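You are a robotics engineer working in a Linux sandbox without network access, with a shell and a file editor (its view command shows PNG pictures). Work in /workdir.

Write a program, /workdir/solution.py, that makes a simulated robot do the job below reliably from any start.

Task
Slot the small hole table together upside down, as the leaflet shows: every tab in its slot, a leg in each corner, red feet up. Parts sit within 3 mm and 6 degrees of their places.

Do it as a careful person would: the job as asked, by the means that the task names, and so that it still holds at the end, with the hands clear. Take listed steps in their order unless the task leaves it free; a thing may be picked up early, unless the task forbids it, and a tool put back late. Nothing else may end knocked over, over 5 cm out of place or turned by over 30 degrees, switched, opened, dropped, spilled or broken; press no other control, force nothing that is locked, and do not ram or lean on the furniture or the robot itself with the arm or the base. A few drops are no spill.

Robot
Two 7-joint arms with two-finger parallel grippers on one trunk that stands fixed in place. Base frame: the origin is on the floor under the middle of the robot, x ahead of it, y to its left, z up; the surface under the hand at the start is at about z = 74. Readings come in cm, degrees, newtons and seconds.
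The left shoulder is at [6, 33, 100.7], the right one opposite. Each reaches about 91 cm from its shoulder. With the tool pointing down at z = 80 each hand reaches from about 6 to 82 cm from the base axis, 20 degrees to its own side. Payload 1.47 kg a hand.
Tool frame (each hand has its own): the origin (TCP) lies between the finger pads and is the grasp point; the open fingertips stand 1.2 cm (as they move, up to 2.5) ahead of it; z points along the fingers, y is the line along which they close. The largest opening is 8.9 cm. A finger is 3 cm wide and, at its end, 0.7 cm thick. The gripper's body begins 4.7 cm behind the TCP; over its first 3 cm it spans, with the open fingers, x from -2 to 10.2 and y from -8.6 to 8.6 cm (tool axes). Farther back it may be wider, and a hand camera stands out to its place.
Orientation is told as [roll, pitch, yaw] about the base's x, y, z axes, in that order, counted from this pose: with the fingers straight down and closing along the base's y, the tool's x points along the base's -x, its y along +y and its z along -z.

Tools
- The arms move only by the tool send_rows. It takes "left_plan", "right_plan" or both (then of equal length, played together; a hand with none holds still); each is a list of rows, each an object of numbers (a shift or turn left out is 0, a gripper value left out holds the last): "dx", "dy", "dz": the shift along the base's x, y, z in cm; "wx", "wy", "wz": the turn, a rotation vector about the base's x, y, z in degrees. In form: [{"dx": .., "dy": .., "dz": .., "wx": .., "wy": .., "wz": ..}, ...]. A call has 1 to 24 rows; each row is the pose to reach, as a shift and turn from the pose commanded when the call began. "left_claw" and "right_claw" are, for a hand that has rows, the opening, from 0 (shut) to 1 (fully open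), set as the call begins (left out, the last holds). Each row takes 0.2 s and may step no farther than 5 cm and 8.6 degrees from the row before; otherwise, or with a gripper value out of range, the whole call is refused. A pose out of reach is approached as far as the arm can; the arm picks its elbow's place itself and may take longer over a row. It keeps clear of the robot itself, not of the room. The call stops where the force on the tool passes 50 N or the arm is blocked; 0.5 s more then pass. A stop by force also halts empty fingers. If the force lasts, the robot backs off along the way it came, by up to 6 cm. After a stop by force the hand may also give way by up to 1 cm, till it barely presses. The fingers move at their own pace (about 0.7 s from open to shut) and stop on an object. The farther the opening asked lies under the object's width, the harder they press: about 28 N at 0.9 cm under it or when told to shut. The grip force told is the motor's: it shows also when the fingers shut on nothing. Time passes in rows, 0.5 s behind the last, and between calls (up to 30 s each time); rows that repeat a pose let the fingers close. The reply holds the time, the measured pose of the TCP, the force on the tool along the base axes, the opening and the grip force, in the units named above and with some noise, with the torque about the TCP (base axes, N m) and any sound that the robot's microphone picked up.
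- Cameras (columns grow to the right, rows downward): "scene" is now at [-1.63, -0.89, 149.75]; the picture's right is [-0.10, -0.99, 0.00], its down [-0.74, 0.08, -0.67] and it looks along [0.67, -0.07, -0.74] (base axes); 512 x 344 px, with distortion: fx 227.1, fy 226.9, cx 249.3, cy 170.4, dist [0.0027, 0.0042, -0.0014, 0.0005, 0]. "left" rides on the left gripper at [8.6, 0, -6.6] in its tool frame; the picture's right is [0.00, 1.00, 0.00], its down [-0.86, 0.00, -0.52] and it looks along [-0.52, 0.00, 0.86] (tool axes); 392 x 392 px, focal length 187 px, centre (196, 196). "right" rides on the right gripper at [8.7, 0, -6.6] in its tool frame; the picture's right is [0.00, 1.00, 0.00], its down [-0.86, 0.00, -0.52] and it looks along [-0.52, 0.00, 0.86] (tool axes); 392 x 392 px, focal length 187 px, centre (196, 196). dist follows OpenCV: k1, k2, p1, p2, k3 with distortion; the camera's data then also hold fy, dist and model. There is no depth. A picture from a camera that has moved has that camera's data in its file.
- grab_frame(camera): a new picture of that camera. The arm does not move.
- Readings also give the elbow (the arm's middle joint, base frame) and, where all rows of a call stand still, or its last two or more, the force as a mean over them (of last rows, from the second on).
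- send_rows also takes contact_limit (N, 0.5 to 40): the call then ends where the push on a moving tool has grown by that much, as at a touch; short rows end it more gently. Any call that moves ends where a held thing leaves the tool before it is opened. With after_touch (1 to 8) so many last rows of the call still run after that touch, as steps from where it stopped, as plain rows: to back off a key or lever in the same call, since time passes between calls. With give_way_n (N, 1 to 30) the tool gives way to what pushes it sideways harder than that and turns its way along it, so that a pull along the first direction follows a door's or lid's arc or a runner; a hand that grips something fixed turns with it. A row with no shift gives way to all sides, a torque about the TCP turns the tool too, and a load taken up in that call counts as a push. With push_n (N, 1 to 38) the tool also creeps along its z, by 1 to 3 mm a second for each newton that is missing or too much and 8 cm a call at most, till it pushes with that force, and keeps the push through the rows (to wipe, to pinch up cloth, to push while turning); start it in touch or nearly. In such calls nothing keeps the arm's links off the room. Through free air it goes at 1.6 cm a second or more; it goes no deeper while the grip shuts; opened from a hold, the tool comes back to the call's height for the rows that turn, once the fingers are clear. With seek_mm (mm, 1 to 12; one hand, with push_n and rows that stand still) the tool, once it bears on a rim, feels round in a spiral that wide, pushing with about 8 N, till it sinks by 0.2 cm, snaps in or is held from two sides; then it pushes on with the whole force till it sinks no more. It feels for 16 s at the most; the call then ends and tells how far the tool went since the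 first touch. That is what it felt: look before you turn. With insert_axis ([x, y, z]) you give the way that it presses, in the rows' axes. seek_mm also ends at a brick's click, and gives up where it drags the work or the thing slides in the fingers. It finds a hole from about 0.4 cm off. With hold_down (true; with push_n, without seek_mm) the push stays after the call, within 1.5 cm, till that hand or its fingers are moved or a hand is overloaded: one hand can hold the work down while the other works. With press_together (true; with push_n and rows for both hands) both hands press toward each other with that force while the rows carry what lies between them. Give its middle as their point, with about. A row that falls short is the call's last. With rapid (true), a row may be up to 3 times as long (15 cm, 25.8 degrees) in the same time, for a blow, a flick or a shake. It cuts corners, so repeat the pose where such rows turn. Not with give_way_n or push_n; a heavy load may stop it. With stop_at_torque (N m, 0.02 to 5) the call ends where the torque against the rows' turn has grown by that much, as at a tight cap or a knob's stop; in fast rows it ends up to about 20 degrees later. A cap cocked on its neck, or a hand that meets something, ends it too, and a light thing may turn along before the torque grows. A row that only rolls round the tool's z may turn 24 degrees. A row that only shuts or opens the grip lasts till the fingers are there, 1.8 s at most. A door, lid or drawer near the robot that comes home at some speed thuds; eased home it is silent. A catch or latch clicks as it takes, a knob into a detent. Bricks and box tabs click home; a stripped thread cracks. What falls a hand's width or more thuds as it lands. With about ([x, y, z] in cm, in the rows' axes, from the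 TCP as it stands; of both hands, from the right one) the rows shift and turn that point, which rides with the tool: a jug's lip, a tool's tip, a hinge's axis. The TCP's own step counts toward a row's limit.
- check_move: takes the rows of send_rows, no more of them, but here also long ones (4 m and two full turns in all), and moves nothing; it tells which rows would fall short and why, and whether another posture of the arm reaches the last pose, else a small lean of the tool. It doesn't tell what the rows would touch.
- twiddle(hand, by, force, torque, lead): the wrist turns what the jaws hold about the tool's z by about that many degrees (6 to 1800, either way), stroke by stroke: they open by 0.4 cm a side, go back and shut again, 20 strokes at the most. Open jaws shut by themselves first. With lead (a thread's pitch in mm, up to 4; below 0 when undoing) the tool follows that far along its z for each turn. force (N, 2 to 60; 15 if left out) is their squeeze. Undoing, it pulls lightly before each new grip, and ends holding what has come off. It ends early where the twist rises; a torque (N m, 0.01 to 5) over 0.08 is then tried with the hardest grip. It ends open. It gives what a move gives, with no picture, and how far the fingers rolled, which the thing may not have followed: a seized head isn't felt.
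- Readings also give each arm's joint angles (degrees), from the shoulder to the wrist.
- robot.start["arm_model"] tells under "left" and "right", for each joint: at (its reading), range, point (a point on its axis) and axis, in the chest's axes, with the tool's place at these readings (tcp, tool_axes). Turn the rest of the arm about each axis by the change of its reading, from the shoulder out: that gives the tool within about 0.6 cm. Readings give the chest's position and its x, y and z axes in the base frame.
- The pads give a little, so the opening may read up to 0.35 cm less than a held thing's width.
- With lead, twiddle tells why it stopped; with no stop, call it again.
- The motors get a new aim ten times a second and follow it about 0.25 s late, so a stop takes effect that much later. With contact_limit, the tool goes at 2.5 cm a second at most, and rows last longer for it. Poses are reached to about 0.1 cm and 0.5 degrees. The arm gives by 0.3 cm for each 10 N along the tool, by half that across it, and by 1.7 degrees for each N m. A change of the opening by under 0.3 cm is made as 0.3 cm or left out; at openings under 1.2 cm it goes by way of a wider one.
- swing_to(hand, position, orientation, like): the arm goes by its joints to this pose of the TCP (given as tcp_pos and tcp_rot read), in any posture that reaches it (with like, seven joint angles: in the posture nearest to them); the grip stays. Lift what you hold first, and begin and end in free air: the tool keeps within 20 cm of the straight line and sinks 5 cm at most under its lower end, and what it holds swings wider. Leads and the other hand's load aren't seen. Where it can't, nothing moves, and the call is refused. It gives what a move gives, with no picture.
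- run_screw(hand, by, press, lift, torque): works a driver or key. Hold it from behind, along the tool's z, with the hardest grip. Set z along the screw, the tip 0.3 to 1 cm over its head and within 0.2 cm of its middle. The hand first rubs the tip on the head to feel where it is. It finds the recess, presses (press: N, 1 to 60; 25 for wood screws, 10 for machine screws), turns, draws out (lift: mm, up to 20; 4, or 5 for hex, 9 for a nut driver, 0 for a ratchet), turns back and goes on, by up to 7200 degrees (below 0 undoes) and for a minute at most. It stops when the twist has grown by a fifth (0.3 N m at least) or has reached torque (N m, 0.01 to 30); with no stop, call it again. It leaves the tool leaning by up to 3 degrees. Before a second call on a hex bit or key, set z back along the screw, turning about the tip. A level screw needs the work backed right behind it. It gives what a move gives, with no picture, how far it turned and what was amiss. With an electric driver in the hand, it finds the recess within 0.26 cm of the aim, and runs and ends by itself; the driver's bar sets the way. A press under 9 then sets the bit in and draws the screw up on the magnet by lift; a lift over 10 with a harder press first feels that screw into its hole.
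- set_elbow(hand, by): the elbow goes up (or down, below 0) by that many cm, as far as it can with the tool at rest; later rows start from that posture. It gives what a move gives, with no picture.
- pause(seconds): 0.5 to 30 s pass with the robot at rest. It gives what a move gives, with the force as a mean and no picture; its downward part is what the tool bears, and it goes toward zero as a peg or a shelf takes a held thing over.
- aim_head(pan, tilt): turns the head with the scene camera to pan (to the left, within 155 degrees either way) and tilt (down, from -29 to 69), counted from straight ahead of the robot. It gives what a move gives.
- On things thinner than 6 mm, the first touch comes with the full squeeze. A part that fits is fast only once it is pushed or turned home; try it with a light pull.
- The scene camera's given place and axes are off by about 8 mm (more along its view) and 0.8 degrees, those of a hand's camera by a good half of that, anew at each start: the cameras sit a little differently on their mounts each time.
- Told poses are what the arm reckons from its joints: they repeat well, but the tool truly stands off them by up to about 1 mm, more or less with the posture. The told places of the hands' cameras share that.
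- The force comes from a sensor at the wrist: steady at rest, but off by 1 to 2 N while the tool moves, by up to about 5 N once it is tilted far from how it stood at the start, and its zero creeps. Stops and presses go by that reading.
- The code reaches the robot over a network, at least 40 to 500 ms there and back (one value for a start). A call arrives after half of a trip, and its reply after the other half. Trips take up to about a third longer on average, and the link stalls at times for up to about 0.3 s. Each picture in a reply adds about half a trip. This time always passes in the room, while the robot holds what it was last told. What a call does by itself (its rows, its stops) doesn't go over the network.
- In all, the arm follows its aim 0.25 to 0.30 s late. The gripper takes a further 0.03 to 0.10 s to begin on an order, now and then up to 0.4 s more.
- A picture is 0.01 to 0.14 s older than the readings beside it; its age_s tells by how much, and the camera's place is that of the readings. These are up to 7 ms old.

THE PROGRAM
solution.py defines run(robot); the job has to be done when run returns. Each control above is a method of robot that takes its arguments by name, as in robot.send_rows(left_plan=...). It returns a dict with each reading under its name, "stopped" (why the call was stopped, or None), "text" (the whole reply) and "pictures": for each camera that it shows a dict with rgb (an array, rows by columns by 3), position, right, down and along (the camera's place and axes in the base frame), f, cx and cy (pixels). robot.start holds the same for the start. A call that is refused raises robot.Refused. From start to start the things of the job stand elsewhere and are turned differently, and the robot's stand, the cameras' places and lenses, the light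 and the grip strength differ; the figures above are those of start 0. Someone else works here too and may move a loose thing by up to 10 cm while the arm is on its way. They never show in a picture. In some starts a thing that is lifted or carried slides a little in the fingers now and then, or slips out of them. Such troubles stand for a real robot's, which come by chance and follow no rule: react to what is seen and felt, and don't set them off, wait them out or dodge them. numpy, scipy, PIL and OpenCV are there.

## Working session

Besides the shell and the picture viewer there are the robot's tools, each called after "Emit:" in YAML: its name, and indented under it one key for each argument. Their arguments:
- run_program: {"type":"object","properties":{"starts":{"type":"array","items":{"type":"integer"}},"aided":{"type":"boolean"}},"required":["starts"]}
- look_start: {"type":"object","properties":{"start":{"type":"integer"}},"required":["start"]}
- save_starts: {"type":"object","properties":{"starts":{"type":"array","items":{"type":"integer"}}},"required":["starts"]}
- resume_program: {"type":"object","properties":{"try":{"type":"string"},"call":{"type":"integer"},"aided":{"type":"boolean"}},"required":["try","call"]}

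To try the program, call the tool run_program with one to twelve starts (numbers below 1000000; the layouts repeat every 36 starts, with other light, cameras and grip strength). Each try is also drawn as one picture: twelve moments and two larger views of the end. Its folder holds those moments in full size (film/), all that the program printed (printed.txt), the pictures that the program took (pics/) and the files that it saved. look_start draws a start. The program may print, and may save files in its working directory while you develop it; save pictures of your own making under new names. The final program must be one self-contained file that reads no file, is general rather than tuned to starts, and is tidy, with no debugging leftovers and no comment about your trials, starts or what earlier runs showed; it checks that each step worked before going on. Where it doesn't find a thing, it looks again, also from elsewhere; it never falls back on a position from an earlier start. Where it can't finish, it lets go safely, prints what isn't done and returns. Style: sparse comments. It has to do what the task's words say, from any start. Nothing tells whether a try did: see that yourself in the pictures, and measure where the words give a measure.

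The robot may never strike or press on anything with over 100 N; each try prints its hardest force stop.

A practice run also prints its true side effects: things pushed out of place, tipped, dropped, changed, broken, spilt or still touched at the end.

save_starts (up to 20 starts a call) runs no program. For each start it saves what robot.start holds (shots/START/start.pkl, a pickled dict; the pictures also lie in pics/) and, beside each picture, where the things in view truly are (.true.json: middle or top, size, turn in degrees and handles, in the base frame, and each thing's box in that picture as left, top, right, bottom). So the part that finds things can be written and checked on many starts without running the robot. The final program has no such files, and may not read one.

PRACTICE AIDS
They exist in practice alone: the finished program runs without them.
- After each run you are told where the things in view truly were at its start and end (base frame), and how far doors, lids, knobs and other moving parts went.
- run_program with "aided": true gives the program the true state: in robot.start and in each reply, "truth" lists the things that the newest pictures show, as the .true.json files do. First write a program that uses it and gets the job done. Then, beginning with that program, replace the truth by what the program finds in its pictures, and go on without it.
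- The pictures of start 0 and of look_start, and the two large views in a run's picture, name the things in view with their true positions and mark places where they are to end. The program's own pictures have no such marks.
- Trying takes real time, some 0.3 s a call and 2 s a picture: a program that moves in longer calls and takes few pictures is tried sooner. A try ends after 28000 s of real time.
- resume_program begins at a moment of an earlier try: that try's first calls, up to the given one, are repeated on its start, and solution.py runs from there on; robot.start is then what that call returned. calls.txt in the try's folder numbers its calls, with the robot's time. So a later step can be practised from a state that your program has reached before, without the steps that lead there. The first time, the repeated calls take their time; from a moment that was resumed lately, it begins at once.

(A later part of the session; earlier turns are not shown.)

Emit:
run_program:
  starts: [3000,3001,3002,3003,3004,3005,3006,3007,3008,3009,3010,3011]

```text
start 3000: the program ran to its end; ended at 953 s after 522 calls; force stops 0; side effects: none; picture: runs/053_start3000/film.png
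truly, at the start (base frame, cm): slotted hole plate middle [65.1, 2.5, 74.3], turned -92.0 degrees; long rib middle [62.0, 32.6, 76.9], turned 0.0 degrees; long apron middle [62.0, 29.2, 76.9], turned 0.0 degrees; long rib middle [62.0, 25.8, 76.9], turned 0.0 degrees; long apron middle [62.0, 22.4, 76.9], turned 0.0 degrees; cross rib middle [62.0, -13.4, 76.9], turned 0.0 degrees; short apron middle [62.0, -16.8, 76.9], turned 0.0 degrees; cross rib middle [62.0, -20.2, 76.9], turned 0.0 degrees; short apron middle [62.0, -23.6, 76.9], turned 0.0 degrees; square tube leg middle [45.2, -13.6, 79.5], turned 123.0 degrees; square tube leg middle [59.0, -30.0, 79.5], turned 106.0 degrees; square tube leg middle [49.7, 4.8, 79.5], turned 76.0 degrees; square tube leg middle [44.9, -2.3, 79.5], turned -29.0 degrees
truly, at the end (base frame, cm): slotted hole plate middle [65.1, 2.5, 74.3], turned -92.0 degrees; long rib middle [60.1, 2.7, 76.6], turned -92.0 degrees; long apron middle [74.6, 2.1, 76.6], turned -92.0 degrees; long rib middle [70.0, 2.3, 76.6], turned -92.0 degrees; long apron middle [55.5, 2.9, 76.6], turned 88.0 degrees; cross rib middle [65.4, 10.0, 76.6], turned -2.0 degrees; short apron middle [65.5, 14.5, 76.6], turned -2.0 degrees; cross rib middle [64.7, -5.0, 76.6], turned -2.0 degrees; short apron middle [64.6, -9.5, 76.6], turned -2.0 degrees; square tube leg middle [72.7, 12.0, 80.1], turned -92.0 degrees; square tube leg middle [71.9, -7.6, 80.1], turned 178.0 degrees; square tube leg middle [57.4, -6.9, 80.1], turned 88.0 degrees; square tube leg middle [58.3, 12.6, 80.1], turned -3.0 degrees; blue hose middle [48.5, 54.6, 74.5]; knurled nut middle [52.6, -53.0, 74.8], turned -90.0 degrees; knurled nut middle [52.6, -60.0, 74.8], turned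 -90.0 degrees
The table is assembled.

start 3001: the program ran to its end; ended at 717 s after 499 calls; force stops 0; side effects: none; picture: runs/053_start3001/film.png
truly, at the start (base frame, cm): slotted hole plate middle [63.6, 5.4, 74.3], turned 96.0 degrees; long rib middle [62.0, 32.6, 76.9], turned 0.0 degrees; long apron middle [62.0, 29.2, 76.9], turned 0.0 degrees; long rib middle [62.0, 25.8, 76.9], turned 0.0 degrees; long apron middle [62.0, 22.4, 76.9], turned 0.0 degrees; cross rib middle [62.0, -13.4, 76.9], turned 0.0 degrees; short apron middle [62.0, -16.8, 76.9], turned 0.0 degrees; cross rib middle [62.0, -20.2, 76.9], turned 0.0 degrees; short apron middle [62.0, -23.6, 76.9], turned 0.0 degrees; square tube leg middle [76.8, -30.0, 79.5], turned -6.0 degrees; square tube leg middle [46.4, -28.1, 79.5], turned 6.0 degrees; square tube leg middle [45.0, 13.8, 79.5], turned -105.0 degrees; square tube leg middle [46.0, -7.0, 79.5], turned 121.0 degrees; blue hose middle [48.5, 54.6, 74.5]; yellow plug middle [59.4, 66.3, 75.0], turned -90.0 degrees; blue plug middle [59.7, 59.7, 74.8], turned -90.0 degrees
truly, at the end (base frame, cm): slotted hole plate middle [63.6, 5.4, 74.3], turned 96.0 degrees; long rib middle [58.6, 4.8, 76.6], turned -84.0 degrees; long apron middle [54.1, 4.3, 76.6], turned -84.0 degrees; long rib middle [68.6, 5.9, 76.6], turned -84.0 degrees; long apron middle [73.0, 6.4, 76.6], turned -84.0 degrees; cross rib middle [64.4, -2.0, 76.6], turned 6.0 degrees; short apron middle [62.3, 17.4, 76.6], turned 6.0 degrees; cross rib middle [62.8, 12.9, 76.6], turned 6.0 degrees; short apron middle [64.9, -6.6, 76.6], turned 6.0 degrees; square tube leg middle [55.2, 14.3, 80.1], turned 6.0 degrees; square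 tube leg middle [57.4, -5.1, 80.1], turned 96.0 degrees; square tube leg middle [69.7, 15.9, 80.1], turned -84.0 degrees; square tube leg middle [71.9, -3.5, 80.1], turned -174.0 degrees; blue hose middle [48.5, 54.6, 74.5]; knurled nut middle [52.6, -53.0, 74.8], turned -90.0 degrees; knurled nut middle [52.6, -60.0, 74.8], turned -90.0 degrees
The table is assembled.

start 3002: the program ran to its end; ended at 769 s after 547 calls; force stops 0; side effects: none; picture: runs/053_start3002/film.png
truly, at the start (base frame, cm): slotted hole plate middle [62.2, 2.9, 74.3], turned -84.0 degrees; long rib middle [62.0, 32.6, 76.9], turned 0.0 degrees; long apron middle [62.0, 29.2, 76.9], turned 0.0 degrees; long rib middle [62.0, 25.8, 76.9], turned 0.0 degrees; long apron middle [62.0, 22.4, 76.9], turned 0.0 degrees; cross rib middle [62.0, -13.4, 76.9], turned 0.0 degrees; short apron middle [62.0, -16.8, 76.9], turned 0.0 degrees; cross rib middle [62.0, -20.2, 76.9], turned 0.0 degrees; short apron middle [62.0, -23.6, 76.9], turned 0.0 degrees; square tube leg middle [45.7, -27.8, 79.5], turned -80.0 degrees; square tube leg middle [61.6, -29.4, 79.5], turned 65.0 degrees; square tube leg middle [45.6, 29.7, 79.5], turned -7.0 degrees; square tube leg middle [44.5, 19.7, 79.5], turned -74.0 degrees; blue plug middle [59.7, 49.3, 74.8], turned -90.0 degrees; blue hose middle [48.5, 54.6, 74.5]; knurled nut middle [52.6, -53.0, 74.8], turned -90.0 degrees
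truly, at the end (base frame, cm): slotted hole plate middle [62.2, 2.9, 74.3], turned -84.0 degrees; long rib middle [57.2, 2.4, 76.6], turned -84.0 degrees; long apron middle [52.7, 2.0, 76.6], turned -84.0 degrees; long rib middle [67.2, 3.4, 76.6], turned -84.0 degrees; long apron middle [71.7, 3.9, 76.6], turned -84.0 degrees; cross rib middle [62.9, -4.5, 76.6], turned 6.0 degrees; short apron middle [63.4, -9.1, 76.6], turned 6.0 degrees; cross rib middle [61.4, 10.4, 76.6], turned 6.0 degrees; short apron middle [61.0, 14.9, 76.6], turned 6.0 degrees; square tube leg middle [53.9, 11.9, 80.1], turned 6.0 degrees; square tube leg middle [70.3, -6.0, 80.1], turned 95.0 degrees; square tube leg middle [68.4, 13.4, 80.1], turned 6.0 degrees; square tube leg middle [55.9, -7.5, 80.1], turned -84.0 degrees; blue hose middle [48.5, 54.6, 74.5]; knurled nut middle [52.6, -53.0, 74.8], turned -90.0 degrees; knurled nut middle [52.6, -60.0, 74.8], turned -90.0 degrees
The table is assembled.

start 3003: the program ran to its end; ended at 867 s after 501 calls; force stops 0; side effects: none; picture: runs/053_start3003/film.png
truly, at the start (base frame, cm): slotted hole plate middle [58.8, 16.7, 74.3], turned -94.0 degrees; long rib middle [57.0, 42.6, 76.9], turned 0.0 degrees; long apron middle [57.0, 39.2, 76.9], turned 0.0 degrees; long rib middle [57.0, 35.8, 76.9], turned 0.0 degrees; long apron middle [57.0, 32.4, 76.9], turned 0.0 degrees; cross rib middle [57.0, -3.4, 76.9], turned 0.0 degrees; short apron middle [57.0, -6.8, 76.9], turned 0.0 degrees; cross rib middle [57.0, -10.2, 76.9], turned 0.0 degrees; short apron middle [57.0, -13.6, 76.9], turned 0.0 degrees; square tube leg middle [41.6, 6.6, 79.5], turned -33.0 degrees; square tube leg middle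 [39.6, -5.0, 79.5], turned -32.0 degrees; square tube leg middle [39.4, 29.8, 79.5], turned 174.0 degrees; square tube leg middle [43.2, 15.4, 79.5], turned -37.0 degrees; blue plug middle [54.7, 59.3, 74.8], turned -90.0 degrees; blue hose middle [43.5, 64.5, 74.5]; knurled nut middle [47.6, -43.0, 74.8], turned -90.0 degrees
truly, at the end (base frame, cm): slotted hole plate middle [58.8, 16.7, 74.3], turned -94.0 degrees; long rib middle [53.8, 17.0, 76.6], turned -94.0 degrees; long apron middle [49.3, 17.3, 76.6], turned -94.0 degrees; long rib middle [63.7, 16.3, 76.6], turned -94.0 degrees; long apron middle [68.3, 16.1, 76.6], turned -94.0 degrees; cross rib middle [58.3, 9.2, 76.6], turned -4.0 degrees; short apron middle [58.0, 4.6, 76.6], turned -4.0 degrees; cross rib middle [59.3, 24.1, 76.6], turned -4.0 degrees; short apron middle [59.6, 28.6, 76.6], turned -4.0 degrees; square tube leg middle [65.4, 6.5, 80.1], turned -4.0 degrees; square tube leg middle [50.8, 7.5, 80.1], turned -4.0 degrees; square tube leg middle [52.1, 26.8, 80.1], turned 176.0 degrees; square tube leg middle [66.7, 25.9, 80.1], turned -94.0 degrees; knurled nut middle [47.6, -50.0, 74.8], turned -90.0 degrees; knurled nut middle [47.6, -43.0, 74.8], turned -90.0 degrees; branch saddle middle [54.6, -50.0, 75.5], turned -90.0 degrees
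The table is assembled.

start 3004: the program ran to its end; ended at 2681 s after 1644 calls; force stops 0; side effects: ht leg1 on the floor; picture: runs/053_start3004/film.png
truly, at the start (base frame, cm): slotted hole plate middle [68.8, 13.3, 74.3], turned -81.0 degrees; long rib middle [67.0, 42.6, 76.9], turned 0.0 degrees; long apron middle [67.0, 39.2, 76.9], turned 0.0 degrees; long rib middle [67.0, 35.8, 76.9], turned 0.0 degrees; long apron middle [67.0, 32.4, 76.9], turned 0.0 degrees; cross rib middle [67.0, -3.4, 76.9], turned 0.0 degrees; short apron middle [67.0, -6.8, 76.9], turned 0.0 degrees; cross rib middle [67.0, -10.2, 76.9], turned 0.0 degrees; short apron middle [67.0, -13.6, 76.9], turned 0.0 degrees; square tube leg middle [51.2, -16.8, 79.5], turned -66.0 degrees; square tube leg middle [60.5, -20.4, 79.5], turned -101.0 degrees; square tube leg middle [48.2, 17.4, 79.5], turned 98.0 degrees; square tube leg middle [48.5, -6.0, 79.5], turned 85.0 degrees; blue plug middle [64.7, 59.3, 74.8], turned -90.0 degrees; knurled nut middle [57.6, -43.0, 74.8], turned -90.0 degrees; blue hose middle [53.5, 64.6, 74.5]
truly, at the end (base frame, cm): slotted hole plate middle [68.8, 13.3, 74.3], turned -81.0 degrees; long rib middle [63.8, 12.5, 76.6], turned -81.0 degrees; long apron middle [59.3, 11.8, 76.6], turned -81.0 degrees; long rib middle [73.7, 14.1, 76.6], turned -80.0 degrees; long apron middle [78.1, 14.9, 76.6], turned -81.0 degrees; cross rib middle [70.0, 5.9, 76.6], turned 9.0 degrees; short apron middle [66.8, 25.2, 76.6], turned 9.0 degrees; cross rib middle [67.5, 20.7, 76.6], turned 9.0 degrees; square tube leg middle [77.6, 4.9, 80.1], turned 9.0 degrees; square tube leg middle [31.5, 2.1, 2.0], turned 150.0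 degrees; square tube leg middle [63.2, 2.6, 80.1], turned 99.0 degrees; square tube leg middle [74.2, 24.2, 80.1], turned -171.0 degrees; knurled nut middle [57.6, -50.0, 74.8], turned -90.0 degrees; knurled nut middle [57.6, -43.0, 74.8], turned -90.0 degrees; blue hose middle [53.5, 64.6, 74.5]
Setback: a short apron slipped out of the fingers
Setback: the hand met something on its way
Setback: a leg slipped out of the fingers
Setback: a leg slipped out of the fingers
Setback: the fingers had no room at a leg
Setback: the fingers had no room at a leg
Setback: the fingers had no room at a leg
Setback: the fingers had no room at a leg
Setback: the fingers had no room at a leg
Setback: the fingers had no room at a leg
Setback: the fingers had no room at a leg
Setback: the fingers had no room at a leg
Setback: the fingers had no room at a leg
Setback: the fingers had no room at a leg
Setback: the fingers had no room at a leg
Setback: the fingers had no room at a leg
Setback: the fingers had no room at a leg
Setback: the fingers had no room at a leg
Setback: the fingers had no room at a leg
Setback: the fingers had no room at a leg
Setback: the fingers had no room at a leg
Setback: the fingers had no room at a leg
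Setback: the fingers had no room at a leg
Not done: 1 x leg (the fingers had no room at a leg).

start 3005: the program ran to its end; ended at 957 s after 541 calls; force stops 0; side effects: none; picture: runs/053_start3005/film.png
truly, at the start (base frame, cm): slotted hole plate middle [67.8, 10.8, 74.3], turned -1.0 degrees; long rib middle [67.0, 37.6, 76.9], turned 0.0 degrees; long apron middle [67.0, 34.2, 76.9], turned 0.0 degrees; long rib middle [67.0, 30.8, 76.9], turned 0.0 degrees; long apron middle [67.0, 27.4, 76.9], turned 0.0 degrees; cross rib middle [67.0, -8.4, 76.9], turned 0.0 degrees; short apron middle [67.0, -11.8, 76.9], turned 0.0 degrees; cross rib middle [67.0, -15.2, 76.9], turned 0.0 degrees; short apron middle [67.0, -18.6, 76.9], turned 0.0 degrees; square tube leg middle [90.3, -21.5, 79.5], turned -76.0 degrees; square tube leg middle [64.0, -24.7, 79.5], turned -50.0 degrees; square tube leg middle [50.6, -16.6, 79.5], turned -81.0 degrees; square tube leg middle [50.4, -8.4, 79.5], turned -142.0 degrees; blue hose middle [53.5, 59.6, 74.5]; knurled nut middle [57.6, -48.0, 74.8], turned -90.0 degrees; pipe flange middle [65.4, -47.0, 74.9], turned -90.0 degrees
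truly, at the end (base frame, cm): slotted hole plate middle [61.3, 10.6, 74.3], turned -3.0 degrees; long rib middle [61.1, 5.6, 76.6], turned -3.0 degrees; long apron middle [60.9, 1.1, 76.6], turned -3.0 degrees; long rib middle [61.6, 15.6, 76.6], turned -3.0 degrees; long apron middle [61.8, 20.1, 76.6], turned -3.0 degrees; cross rib middle [68.8, 10.2, 76.6], turned -93.0 degrees; short apron middle [73.3, 10.0, 76.6], turned -93.0 degrees; cross rib middle [53.8, 11.0, 76.6], turned 87.0 degrees; short apron middle [49.3, 11.2, 76.6], turned 87.0 degrees; square tube leg middle [51.3, 3.8, 80.1], turned -92.0 degrees; square tube leg middle [51.9, 18.4, 80.1], turned -3.0 degrees; square tube leg middle [71.4, 17.4, 80.1], turned -2.0 degrees; square tube leg middle [70.8, 2.8, 80.1], turned -3.0 degrees; knurled nut middle [57.6, -48.0, 74.8], turned -90.0 degrees; blue hose middle [53.5, 59.6, 74.5]; knurled nut middle [57.6, -55.0, 74.8], turned -90.0 degrees
The table is assembled.

start 3006: the program ran to its end; ended at 820 s after 519 calls; force stops 0; side effects: none; picture: runs/053_start3006/film.png
truly, at the start (base frame, cm): slotted hole plate middle [57.3, 3.6, 74.3], turned 107.0 degrees; long rib middle [57.0, 32.6, 76.9], turned 0.0 degrees; long apron middle [57.0, 29.2, 76.9], turned 0.0 degrees; long rib middle [57.0, 25.8, 76.9], turned 0.0 degrees; long apron middle [57.0, 22.4, 76.9], turned 0.0 degrees; cross rib middle [57.0, -13.4, 76.9], turned 0.0 degrees; short apron middle [57.0, -16.8, 76.9], turned 0.0 degrees; cross rib middle [57.0, -20.2, 76.9], turned 0.0 degrees; short apron middle [57.0, -23.6, 76.9], turned 0.0 degrees; square tube leg middle [52.2, -30.9, 79.5], turned 61.0 degrees; square tube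 leg middle [73.4, -34.2, 79.5], turned -43.0 degrees; square tube leg middle [38.5, 6.5, 79.5], turned -89.0 degrees; square tube leg middle [39.4, -15.8, 79.5], turned 175.0 degrees
truly, at the end (base frame, cm): slotted hole plate middle [57.2, 3.6, 74.3], turned 107.0 degrees; long rib middle [52.5, 2.2, 76.6], turned -73.0 degrees; long apron middle [66.3, 6.4, 76.6], turned -73.0 degrees; long rib middle [62.0, 5.0, 76.6], turned -74.0 degrees; long apron middle [48.1, 0.9, 76.6], turned 107.0 degrees; cross rib middle [59.4, -3.6, 76.6], turned 17.0 degrees; short apron middle [60.7, -7.9, 76.6], turned 16.0 degrees; cross rib middle [55.1, 10.8, 76.6], turned 17.0 degrees; short apron middle [53.8, 15.1, 76.6], turned 17.0 degrees; square tube leg middle [66.9, -3.7, 80.1], turned 107.0 degrees; square tube leg middle [47.5, 10.9, 80.1], turned 17.0 degrees; square tube leg middle [53.1, -7.8, 80.1], turned -73.0 degrees; square tube leg middle [61.4, 15.1, 80.1], turned -164.0 degrees; blue hose middle [43.5, 54.5, 74.5]; knurled nut middle [47.6, -53.0, 74.8], turned -90.0 degrees; knurled nut middle [47.6, -60.0, 74.8], turned -90.0 degrees
The table is assembled.

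start 3007: the program ran to its end; ended at 924 s after 578 calls; force stops 0; side effects: none; picture: runs/053_start3007/film.png
truly, at the start (base frame, cm): slotted hole plate middle [73.4, 12.1, 74.3], turned -92.0 degrees; long rib middle [72.0, 42.6, 76.9], turned 0.0 degrees; long apron middle [72.0, 39.2, 76.9], turned 0.0 degrees; long rib middle [72.0, 35.8, 76.9], turned 0.0 degrees; long apron middle [72.0, 32.4, 76.9], turned 0.0 degrees; cross rib middle [72.0, -3.4, 76.9], turned 0.0 degrees; short apron middle [72.0, -6.8, 76.9], turned 0.0 degrees; cross rib middle [72.0, -10.2, 76.9], turned 0.0 degrees; short apron middle [72.0, -13.6, 76.9], turned 0.0 degrees; square tube leg middle [55.8, -11.1, 79.5], turned -116.0 degrees; square tube leg middle [72.0, -21.0, 79.5], turned -92.0 degrees; square tube leg middle [53.7, 19.3, 79.5], turned 73.0 degrees; square tube leg middle [55.1, 30.1, 79.5], turned -146.0 degrees; knurled nut middle [62.6, -50.0, 74.8], turned -90.0 degrees; knurled nut middle [62.6, -43.0, 74.8], turned -90.0 degrees; branch saddle middle [69.6, -50.0, 75.5], turned -90.0 degrees
truly, at the end (base frame, cm): slotted hole plate middle [59.5, 12.4, 74.3], turned -90.0 degrees; long rib middle [54.5, 12.4, 76.6], turned -90.0 degrees; long apron middle [50.0, 12.4, 76.6], turned -91.0 degrees; long rib middle [64.5, 12.4, 76.6], turned -90.0 degrees; long apron middle [69.0, 12.3, 76.6], turned -90.0 degrees; cross rib middle [59.6, 19.9, 76.6], turned 0.0 degrees; short apron middle [59.6, 24.4, 76.6], turned 0.0 degrees; cross rib middle [59.5, 4.9, 76.6], turned 0.0 degrees; short apron middle [59.5, 0.4, 76.6], turned 0.0 degrees; square tube leg middle [52.3, 22.2, 80.1], turned -90.0 degrees; square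 tube leg middle [52.1, 2.7, 80.1], turned -91.0 degrees; square tube leg middle [66.8, 22.1, 80.1], turned 90.0 degrees; square tube leg middle [66.8, 2.7, 80.1], turned -180.0 degrees; knurled nut middle [62.6, -50.0, 74.8], turned -90.0 degrees; knurled nut middle [62.6, -43.0, 74.8], turned -90.0 degrees
The table is assembled.

start 3008: the program ran to its end; ended at 934 s after 581 calls; force stops 0; side effects: none; picture: runs/053_start3008/film.png
truly, at the start (base frame, cm): slotted hole plate middle [64.5, 10.4, 74.3], turned -84.0 degrees; long rib middle [62.0, 37.6, 76.9], turned 0.0 degrees; long apron middle [62.0, 34.2, 76.9], turned 0.0 degrees; long rib middle [62.0, 30.8, 76.9], turned 0.0 degrees; long apron middle [62.0, 27.4, 76.9], turned 0.0 degrees; cross rib middle [62.0, -8.4, 76.9], turned 0.0 degrees; short apron middle [62.0, -11.8, 76.9], turned 0.0 degrees; cross rib middle [62.0, -15.2, 76.9], turned 0.0 degrees; short apron middle [62.0, -18.6, 76.9], turned 0.0 degrees; square tube leg middle [53.8, -25.9, 79.5], turned 129.0 degrees; square tube leg middle [71.4, -25.9, 79.5], turned 109.0 degrees; square tube leg middle [46.9, 13.2, 79.5], turned 104.0 degrees; square tube leg middle [41.4, 6.0, 79.5], turned 92.0 degrees; knurled nut middle [52.6, -48.0, 74.8], turned -90.0 degrees; pipe flange middle [60.4, -47.0, 74.9], turned -90.0 degrees
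truly, at the end (base frame, cm): slotted hole plate middle [64.5, 10.4, 74.3], turned -84.0 degrees; long rib middle [59.5, 9.9, 76.6], turned -84.0 degrees; long apron middle [73.9, 11.5, 76.6], turned -84.0 degrees; long rib middle [69.4, 11.0, 76.6], turned -84.0 degrees; long apron middle [55.0, 9.4, 76.6], turned -84.0 degrees; cross rib middle [65.3, 3.0, 76.6], turned 6.0 degrees; short apron middle [63.2, 22.4, 76.6], turned 6.0 degrees; cross rib middle [63.7, 17.9, 76.6], turned 6.0 degrees; short apron middle [65.8, -1.5, 76.6], turned 6.0 degrees; square tube leg middle [58.3, 0.0, 80.1], turned -173.0 degrees; square tube leg middle [72.7, 1.6, 80.1], turned 96.0 degrees; square tube leg middle [56.2, 19.4, 80.1], turned 96.0 degrees; square tube leg middle [70.7, 21.0, 80.1], turned 97.0 degrees; knurled nut middle [52.6, -48.0, 74.8], turned -90.0 degrees; knurled nut middle [52.6, -55.0, 74.8], turned -90.0 degrees; blue hose middle [48.5, 59.6, 74.5]
Setback: a short apron slipped out of the fingers
Setback: a leg slipped out of the fingers
The table is assembled.

start 3009: the program ran to its end; ended at 931 s after 560 calls; force stops 0; side effects: none; picture: runs/053_start3009/film.png
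truly, at the start (base frame, cm): slotted hole plate middle [64.1, 12.9, 74.3], turned -99.0 degrees; long rib middle [62.0, 42.6, 76.9], turned 0.0 degrees; long apron middle [62.0, 39.2, 76.9], turned 0.0 degrees; long rib middle [62.0, 35.8, 76.9], turned 0.0 degrees; long apron middle [62.0, 32.4, 76.9], turned 0.0 degrees; cross rib middle [62.0, -3.4, 76.9], turned 0.0 degrees; short apron middle [62.0, -6.8, 76.9], turned 0.0 degrees; cross rib middle [62.0, -10.2, 76.9], turned 0.0 degrees; short apron middle [62.0, -13.6, 76.9], turned 0.0 degrees; square tube leg middle [50.0, -21.3, 79.5], turned 57.0 degrees; square tube leg middle [76.9, -18.6, 79.5], turned -64.0 degrees; square tube leg middle [42.1, 23.1, 79.5], turned -150.0 degrees; square tube leg middle [47.3, 10.8, 79.5], turned -147.0 degrees; blue plug middle [59.7, 59.3, 74.8], turned -90.0 degrees
truly, at the end (base frame, cm): slotted hole plate middle [64.1, 12.9, 74.3], turned -99.0 degrees; long rib middle [59.1, 13.7, 76.6], turned -99.0 degrees; long apron middle [73.5, 11.4, 76.6], turned -99.0 degrees; long rib middle [69.0, 12.1, 76.6], turned -99.0 degrees; long apron middle [54.6, 14.4, 76.6], turned -99.0 degrees; cross rib middle [65.2, 20.3, 76.6], turned -9.0 degrees; short apron middle [65.9, 24.8, 76.6], turned -9.0 degrees; cross rib middle [62.9, 5.5, 76.6], turned -9.0 degrees; short apron middle [62.2, 1.1, 76.6], turned -9.0 degrees; square tube leg middle [58.5, 23.7, 80.1], turned -9.0 degrees; square tube leg middle [55.3, 4.5, 80.1], turned -99.0 degrees; square tube leg middle [72.8, 21.4, 80.1], turned 171.0 degrees; square tube leg middle [69.6, 2.1, 80.1], turned -99.0 degrees; knurled nut middle [52.6, -50.0, 74.8], turned -90.0 degrees; knurled nut middle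 [52.6, -43.0, 74.8], turned -90.0 degrees; blue hose middle [48.5, 64.6, 74.5]
Setback: a short apron slipped out of the fingers
The table is assembled.

start 3010: the program ran to its end; ended at 1586 s after 986 calls; force stops 0; side effects: none; picture: runs/053_start3010/film.png
truly, at the start (base frame, cm): slotted hole plate middle [71.9, -1.7, 74.3], turned -77.0 degrees; long rib middle [72.0, 27.6, 76.9], turned 0.0 degrees; long apron middle [72.0, 24.2, 76.9], turned 0.0 degrees; long rib middle [72.0, 20.8, 76.9], turned 0.0 degrees; long apron middle [72.0, 17.4, 76.9], turned 0.0 degrees; cross rib middle [72.0, -18.4, 76.9], turned 0.0 degrees; short apron middle [72.0, -21.8, 76.9], turned 0.0 degrees; cross rib middle [72.0, -25.2, 76.9], turned 0.0 degrees; short apron middle [72.0, -28.6, 76.9], turned 0.0 degrees; square tube leg middle [54.1, -31.5, 79.5], turned 158.0 degrees; square tube leg middle [57.6, -24.5, 79.5], turned 170.0 degrees; square tube leg middle [54.9, 8.3, 79.5], turned 107.0 degrees; square tube leg middle [54.6, -2.5, 79.5], turned 164.0 degrees; blue hose middle [58.5, 49.6, 74.5]; blue plug middle [69.7, 44.3, 74.8], turned -90.0 degrees
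truly, at the end (base frame, cm): slotted hole plate middle [62.3, -1.4, 74.3], turned -76.0 degrees; long rib middle [57.5, -2.6, 76.6], turned -76.0 degrees; long apron middle [53.1, -3.6, 76.6], turned -76.0 degrees; long rib middle [67.2, -0.2, 76.6], turned -76.0 degrees; long apron middle [71.6, 0.9, 76.6], turned -76.0 degrees; cross rib middle [64.1, -8.7, 76.6], turned 14.0 degrees; short apron middle [65.2, -13.1, 76.6], turned 14.0 degrees; cross rib middle [60.5, 5.9, 76.6], turned 14.0 degrees; short apron middle [59.5, 10.3, 76.6], turned 14.0 degrees; square tube leg middle [71.7, -9.2, 80.1], turned -166.0 degrees; square tube leg middle [52.9, 6.4, 80.1], turned 104.0 degrees; square tube leg middle [57.6, -12.5, 80.1], turned 104.0 degrees; square tube leg middle [67.1, 9.8, 80.1], turned -166.0 degrees; blue hose middle [58.5, 49.6, 74.5]
Setback: a cross rib slipped out of the fingers
Setback: the cross rib was no longer there
Setback: the fingers met something beside the cross rib
Setback: the cross rib swung round in the fingers
Setback: a cross rib slipped out of the fingers
Setback: the cross rib swung round in the fingers
Setback: the cross rib swung round in the fingers
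Setback: the fingers met something beside the cross rib
The table is assembled.

start 3011: the program ran to its end; ended at 961 s after 609 calls; force stops 0; side effects: none; picture: runs/053_start3011/film.png
truly, at the start (base frame, cm): slotted hole plate middle [61.8, 11.1, 74.3], turned 8.0 degrees; long rib middle [62.0, 42.6, 76.9], turned 0.0 degrees; long apron middle [62.0, 39.2, 76.9], turned 0.0 degrees; long rib middle [62.0, 35.8, 76.9], turned 0.0 degrees; long apron middle [62.0, 32.4, 76.9], turned 0.0 degrees; cross rib middle [62.0, -3.4, 76.9], turned 0.0 degrees; short apron middle [62.0, -6.8, 76.9], turned 0.0 degrees; cross rib middle [62.0, -10.2, 76.9], turned 0.0 degrees; short apron middle [62.0, -13.6, 76.9], turned 0.0 degrees; square tube leg middle [50.8, -17.9, 79.5], turned 109.0 degrees; square tube leg middle [59.0, -22.6, 79.5], turned -18.0 degrees; square tube leg middle [43.0, -0.5, 79.5], turned -131.0 degrees; square tube leg middle [43.7, 27.5, 79.5], turned -17.0 degrees; blue plug middle [59.7, 59.3, 74.8], turned -90.0 degrees; blue hose middle [48.5, 64.5, 74.5]
truly, at the end (base frame, cm): slotted hole plate middle [61.8, 11.1, 74.3], turned 8.0 degrees; long rib middle [61.1, 16.1, 76.6], turned 8.0 degrees; long apron middle [63.1, 1.7, 76.6], turned 8.0 degrees; long rib middle [62.5, 6.2, 76.6], turned 8.0 degrees; long apron middle [60.4, 20.5, 76.6], turned 8.0 degrees; cross rib middle [54.4, 10.0, 76.6], turned -82.0 degrees; short apron middle [73.7, 12.8, 76.6], turned -82.0 degrees; cross rib middle [69.2, 12.2, 76.6], turned -82.0 degrees; short apron middle [49.9, 9.4, 76.6], turned -82.0 degrees; square tube leg middle [53.2, 2.5, 80.1], turned 98.0 degrees; square tube leg middle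 [72.5, 5.3, 80.1], turned 7.0 degrees; square tube leg middle [51.0, 17.0, 80.1], turned -82.0 degrees; square tube leg middle [70.5, 19.7, 80.1], turned 8.0 degrees; knurled nut middle [52.6, -50.0, 74.8], turned -90.0 degrees; knurled nut middle [52.6, -43.0, 74.8], turned -90.0 degrees; blue hose middle [48.5, 64.5, 74.5]
Setback: a cross rib slipped out of the fingers
The table is assembled.
```

```bash
cd /workdir; cp solution.py final_053.py; ls runs/053_start3004 runs/053_start3004/film | head -40; ls runs/053_start3004/pics | wc -l; cat runs/053_start3004/printed.txt | head -8; cat pic.sh; cat mont.py
```

```text
runs/053_start3004:
calls.txt
film
film.png
pics
printed.txt
solution.py

runs/053_start3004/film:
00_0s.png
01_50s.png
02_144s.png
03_226s.png
04_354s.png
05_690s.png
06_855s.png
07_1179s.png
08_1456s.png
09_1794s.png
10_2451s.png
11_2681s.png
1204
Setback: a short apron slipped out of the fingers
Setback: the hand met something on its way
Setback: a leg slipped out of the fingers
Setback: a leg slipped out of the fingers
Setback: the fingers had no room at a leg
Setback: the fingers had no room at a leg
Setback: the fingers had no room at a leg
Setback: the fingers had no room at a leg
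#!/bin/bash
# pic.sh run fromcall tocall : pictures taken in that range of calls
ls runs/$1/pics | grep png | grep -v '^000' | sort -n > /tmp/pics.txt
awk -v a=$2 -v b=$3 -v r=$1 'NR==FNR{p[NR]=$1; next} /grab_frame/{n++; if($1>=a&&$1<=b) printf "runs/%s/pics/%s ", r, p[n]}' /tmp/pics.txt runs/$1/calls.txt; echo
import sys,glob,cv2,numpy as np
def mont(files,cols,scale,name='a',gain=1.2):
    ims=[cv2.imread(f) if isinstance(f,str) else f for f in files]
    h,w=max(i.shape[0] for i in ims),min(i.shape[1] for i in ims)
    ims=[cv2.copyMakeBorder(cv2.resize(i,(w,int(i.shape[0]*w/i.shape[1])),interpolation=cv2.INTER_AREA),0,h-int(i.shape[0]*w/i.shape[1]),0,0,0) for i in ims]
    while len(ims)%cols: ims.append(np.zeros_like(ims[0]))
    m=np.vstack([np.hstack(ims[i:i+cols]) for i in range(0,len(ims),cols)])
    cv2.imwrite(f'/workdir/v/{name}.png',np.clip(cv2.resize(m,None,fx=scale,fy=scale,interpolation=cv2.INTER_AREA if scale<1 else cv2.INTER_CUBIC)*float(gain),0,255).astype(np.uint8))
if __name__=='__main__': mont(sys.argv[3:],int(sys.argv[1]),float(sys.argv[2]))
```

View /workdir/runs/053_start3004/film.png

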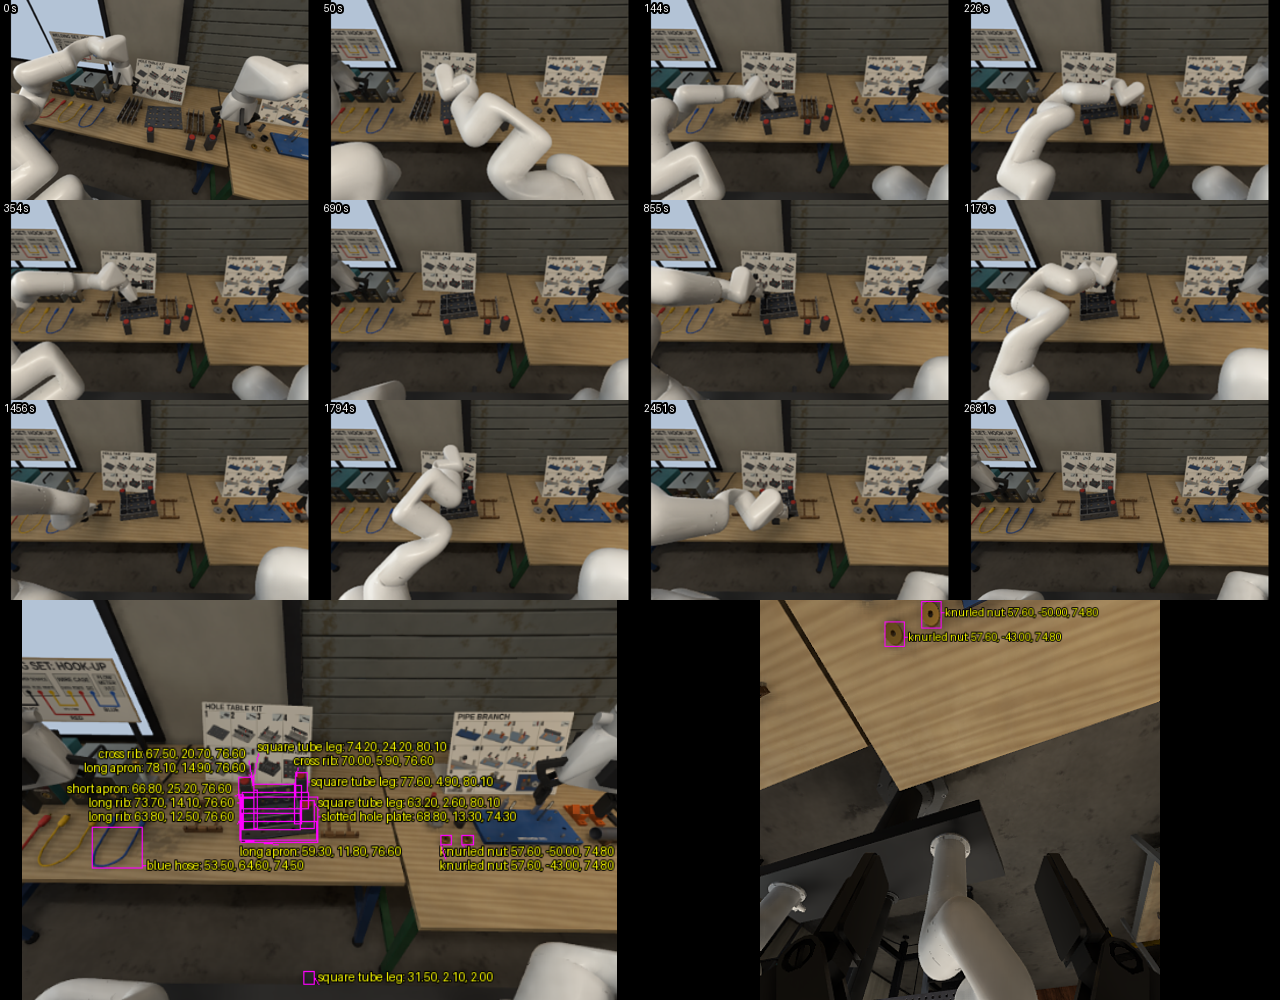

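```bash
cd /workdir && awk '$2>1100 && $2<1420' runs/053_start3004/calls.txt | awk '{printf "%s:%d:%s ", $1,$2,substr($4,1,1) ($4=="send_rows"?"":substr($4,2,2))}' | fold -w 220; echo; head -3 runs/053_start3004/calls.txt; ls runs/053_start3004/pics | head -8; cat runs/053_start3004/pics/$(ls runs/053_start3004/pics | grep json | tail -1) | head -40
```

```text
650:1101:s 651:1102:s 652:1104:s 653:1105:s 654:1107:s 655:1108:pau 656:1108:gra 657:1112:s 658:1113:s 659:1114:pau 660:1114:gra 661:1118:s 662:1119:pau 663:1119:gra 664:1121:s 665:1123:s 666:1125:s 667:1127:s 668:1130:s
 669:1131:pau 670:1131:gra 671:1135:s 672:1137:s 673:1138:s 674:1139:pau 675:1139:gra 676:1140:s 677:1142:s 678:1143:s 679:1146:s 680:1147:s 681:1148:s 682:1150:s 683:1152:s 684:1153:s 685:1154:s 686:1156:pau 687:1156:gr
a 688:1158:s 689:1159:s 690:1160:pau 691:1161:gra 692:1164:s 693:1165:pau 694:1166:gra 695:1168:s 696:1169:s 697:1171:s 698:1174:s 699:1179:s 700:1180:pau 701:1180:gra 702:1184:s 703:1185:s 704:1187:s 705:1188:pau 706:11
88:gra 707:1189:s 708:1190:s 709:1192:s 710:1195:s 711:1196:s 712:1197:s 713:1199:s 714:1200:s 715:1202:s 716:1203:s 717:1204:pau 718:1205:gra 719:1207:s 720:1207:gra 721:1208:s 722:1209:gra 723:1210:s 724:1211:gra 725:1
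212:s 726:1213:gra 727:1215:s 728:1215:gra 729:1217:s 730:1219:s 731:1222:s 732:1225:s 733:1225:gra 734:1227:s 735:1227:gra 736:1229:s 737:1229:gra 738:1231:s 739:1231:gra 740:1233:s 741:1234:gra 742:1243:s 743:1248:swi 
744:1251:s 745:1251:gra 746:1253:s 747:1253:gra 748:1255:s 749:1255:gra 750:1257:s 751:1257:gra 752:1260:s 753:1260:gra 754:1269:s 755:1272:s 756:1272:gra 757:1274:s 758:1274:gra 759:1276:s 760:1276:gra 761:1278:s 762:12
78:gra 763:1280:s 764:1281:gra 765:1290:s 766:1293:s 767:1294:gra 768:1295:s 769:1296:gra 770:1297:s 771:1297:gra 772:1299:s 773:1299:gra 774:1302:s 775:1302:gra 776:1310:s 777:1312:s 778:1313:gra 779:1314:s 780:1315:gra
 781:1316:s 782:1316:gra 783:1319:s 784:1319:gra 785:1321:s 786:1321:gra 787:1329:s 788:1331:s 789:1331:gra 790:1333:s 791:1333:gra 792:1335:s 793:1335:gra 794:1337:s 795:1337:gra 796:1344:s 797:1344:gra 798:1346:s 799:1
346:gra 800:1348:s 801:1348:gra 802:1350:s 803:1350:gra 804:1352:s 805:1352:gra 806:1357:s 807:1361:s 808:1361:gra 809:1362:s 810:1363:gra 811:1364:s 812:1364:gra 813:1366:s 814:1366:gra 815:1369:s 816:1369:gra 817:1371:
s 818:1373:s 819:1376:s 820:1382:swi 821:1385:s 822:1385:gra 823:1387:s 824:1387:gra 825:1389:s 826:1389:gra 827:1391:s 828:1391:gra 829:1393:s 830:1394:gra 831:1401:s 832:1401:gra 833:1402:s 834:1403:gra 835:1404:s 836:
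1404:gra 837:1406:s 838:1407:gra 839:1409:s 840:1409:gra 841:1416:s 842:1416:gra 843:1418:s 844:1418:gra 
1 2.7 s send_rows
2 5.8 s send_rows
3 9.6 s swing_to
000_left.json
000_left.png
000_right.json
000_right.png
000_scene.json
000_scene.png
008_scene.json
008_scene.png
{"position": [50.77, 9.39, 102.08], "right": [-0.0, -1.0, 0.0032], "down": [-0.9945, 0.0003, 0.1053], "along": [-0.1052, -0.0032, -0.9945], "f": 187.2, "cx": 196.0, "cy": 196.0, "age_s": 0.023}
```

```bash
cd /workdir && python3 mont.py 4 0.8 $(./pic.sh 053_start3004 690 737); ./pic.sh 053_start3004 690 737
```

```text
runs/053_start3004/pics/747_left.png runs/053_start3004/pics/750_left.png runs/053_start3004/pics/758_left.png runs/053_start3004/pics/763_left.png runs/053_start3004/pics/775_left.png runs/053_start3004/pics/777_left.png runs/053_start3004/pics/779_left.png runs/053_start3004/pics/781_left.png runs/053_start3004/pics/783_left.png runs/053_start3004/pics/785_left.png runs/053_start3004/pics/790_left.png runs/053_start3004/pics/792_left.png runs/053_start3004/pics/794_left.png 
```

View /workdir/v/a.png

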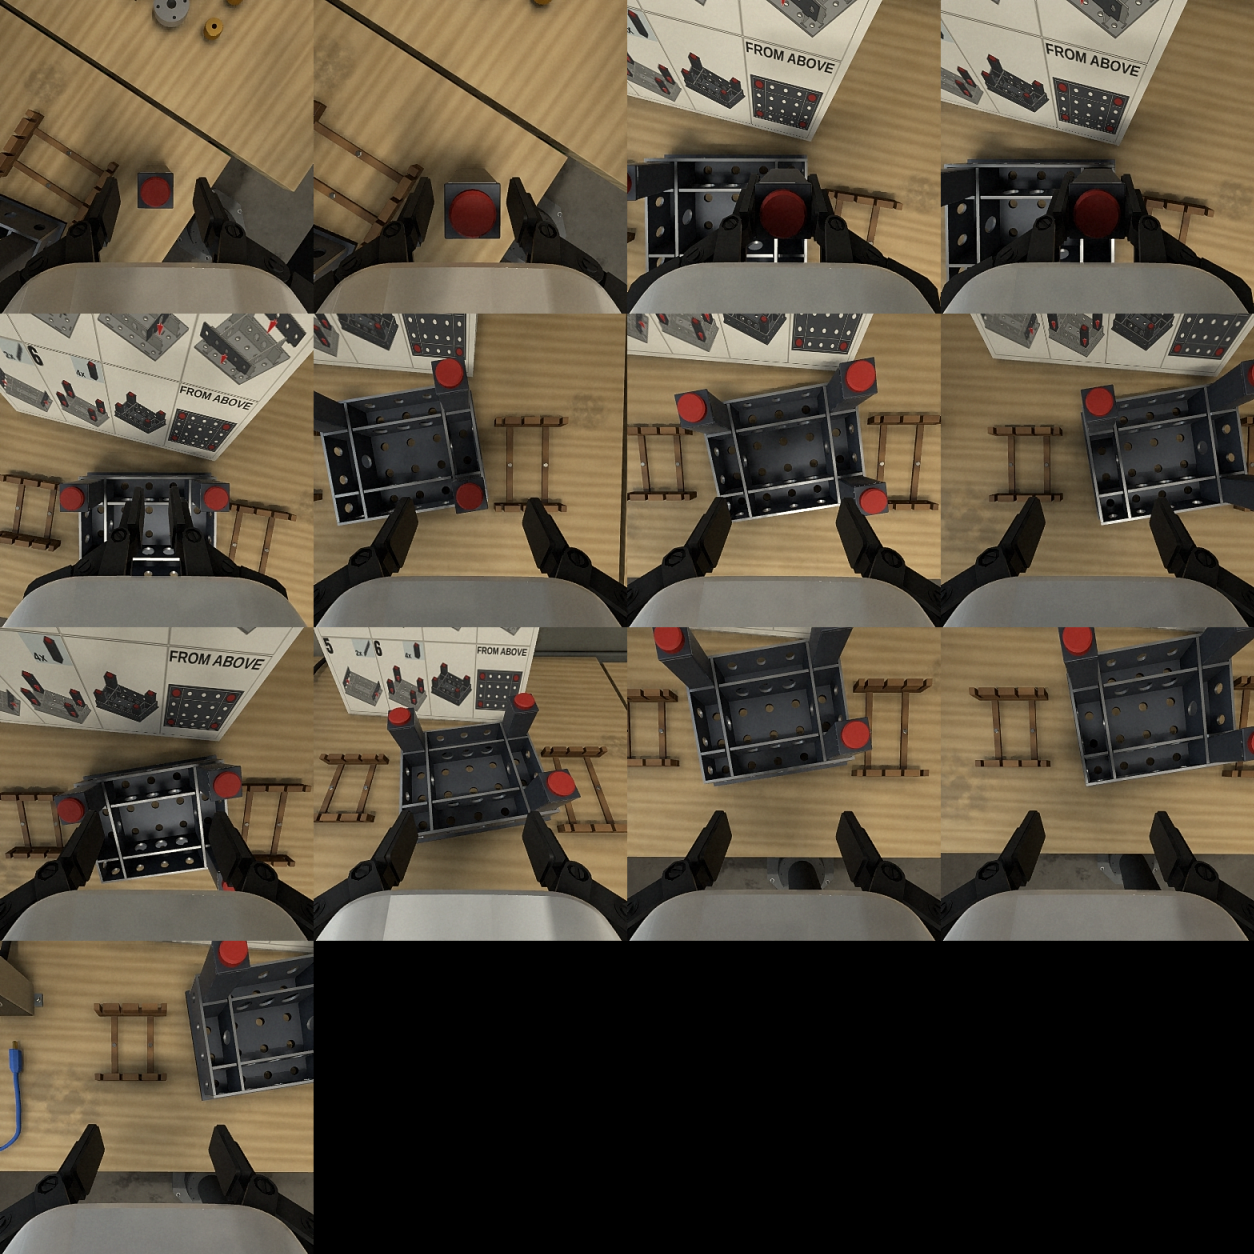

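```bash
cd /workdir && awk '$2>640 && $2<1102' runs/053_start3004/calls.txt | awk '{printf "%s:%d:%s ", $1,$2,substr($4,1,1) ($4=="send_rows"?"":substr($4,2,2))}' | fold -w 220; echo; python3 mont.py 6 0.55 $(./pic.sh 053_start3004 520 665)
```

```text
399:647:s 400:651:s 401:651:gra 402:653:s 403:653:gra 404:655:s 405:655:gra 406:657:s 407:657:gra 408:659:s 409:660:gra 410:669:s 411:672:s 412:672:gra 413:674:s 414:674:gra 415:676:s 416:676:gra 417:678:s 418:678:gra 41
9:680:s 420:681:gra 421:689:s 422:692:s 423:692:gra 424:694:s 425:694:gra 426:695:s 427:696:gra 428:698:s 429:698:gra 430:700:s 431:700:gra 432:707:s 433:709:s 434:715:swi 435:716:s 436:717:gra 437:718:s 438:718:gra 439:
720:s 440:720:gra 441:722:s 442:723:gra 443:730:s 444:733:s 445:733:gra 446:735:s 447:735:gra 448:737:s 449:737:gra 450:739:s 451:740:gra 452:742:s 453:742:gra 454:750:s 455:753:s 456:753:gra 457:755:s 458:755:gra 459:75
7:s 460:757:gra 461:759:s 462:759:gra 463:762:s 464:762:gra 465:770:s 466:773:s 467:773:gra 468:775:s 469:775:gra 470:777:s 471:777:gra 472:779:s 473:779:gra 474:781:s 475:781:gra 476:790:s 477:793:s 478:794:gra 479:796:
s 480:796:gra 481:797:s 482:798:gra 483:799:s 484:800:gra 485:802:s 486:802:gra 487:812:s 488:815:s 489:815:gra 490:817:s 491:817:gra 492:819:s 493:819:gra 494:821:s 495:821:gra 496:828:s 497:831:s 498:832:gra 499:833:s 
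500:834:gra 501:835:s 502:836:gra 503:838:s 504:838:gra 505:840:s 506:840:gra 507:850:s 508:853:s 509:853:gra 510:855:s 511:855:gra 512:857:s 513:857:gra 514:859:s 515:859:gra 516:861:s 517:861:gra 518:871:s 519:875:s 52
0:875:gra 521:877:s 522:877:gra 523:879:s 524:879:gra 525:881:s 526:881:gra 527:883:s 528:883:gra 529:893:s 530:896:s 531:896:gra 532:897:s 533:898:gra 534:899:s 535:900:gra 536:901:s 537:902:gra 538:905:s 539:908:s 540:
909:gra 541:917:s 542:921:s 543:921:gra 544:923:s 545:923:gra 546:925:s 547:925:gra 548:927:s 549:927:gra 550:929:s 551:930:gra 552:932:s 553:933:s 554:937:s 555:943:swi 556:946:s 557:947:gra 558:948:s 559:948:gra 560:95
0:s 561:950:gra 562:952:s 563:952:gra 564:955:s 565:955:gra 566:959:s 567:962:s 568:964:s 569:965:pau 570:965:gra 571:967:s 572:968:pau 573:968:gra 574:972:s 575:973:pau 576:973:gra 577:974:s 578:976:s 579:978:s 580:980:
s 581:983:s 582:984:pau 583:984:gra 584:985:s 585:987:s 586:988:s 587:989:s 588:992:s 589:994:s 590:995:s 591:996:s 592:998:s 593:1000:pau 594:1002:s 595:1003:s 596:1004:s 597:1006:s 598:1007:pau 599:1007:gra 600:1009:s 
601:1012:s 602:1017:s 603:1018:s 604:1019:pau 605:1019:gra 606:1023:s 607:1024:pau 608:1024:gra 609:1026:s 610:1027:s 611:1029:s 612:1030:s 613:1032:s 614:1036:s 615:1038:s 616:1039:gra 617:1040:s 618:1041:gra 619:1042:s
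 620:1042:gra 621:1044:s 622:1045:gra 623:1047:s 624:1047:gra 625:1059:s 626:1063:s 627:1064:s 628:1065:pau 629:1065:gra 630:1069:s 631:1070:pau 632:1070:gra 633:1072:s 634:1074:s 635:1076:s 636:1079:s 637:1082:s 638:108
3:pau 639:1083:gra 640:1087:s 641:1088:s 642:1089:s 643:1091:pau 644:1091:gra 645:1092:s 646:1093:s 647:1095:s 648:1097:s 649:1099:s 650:1101:s 
```

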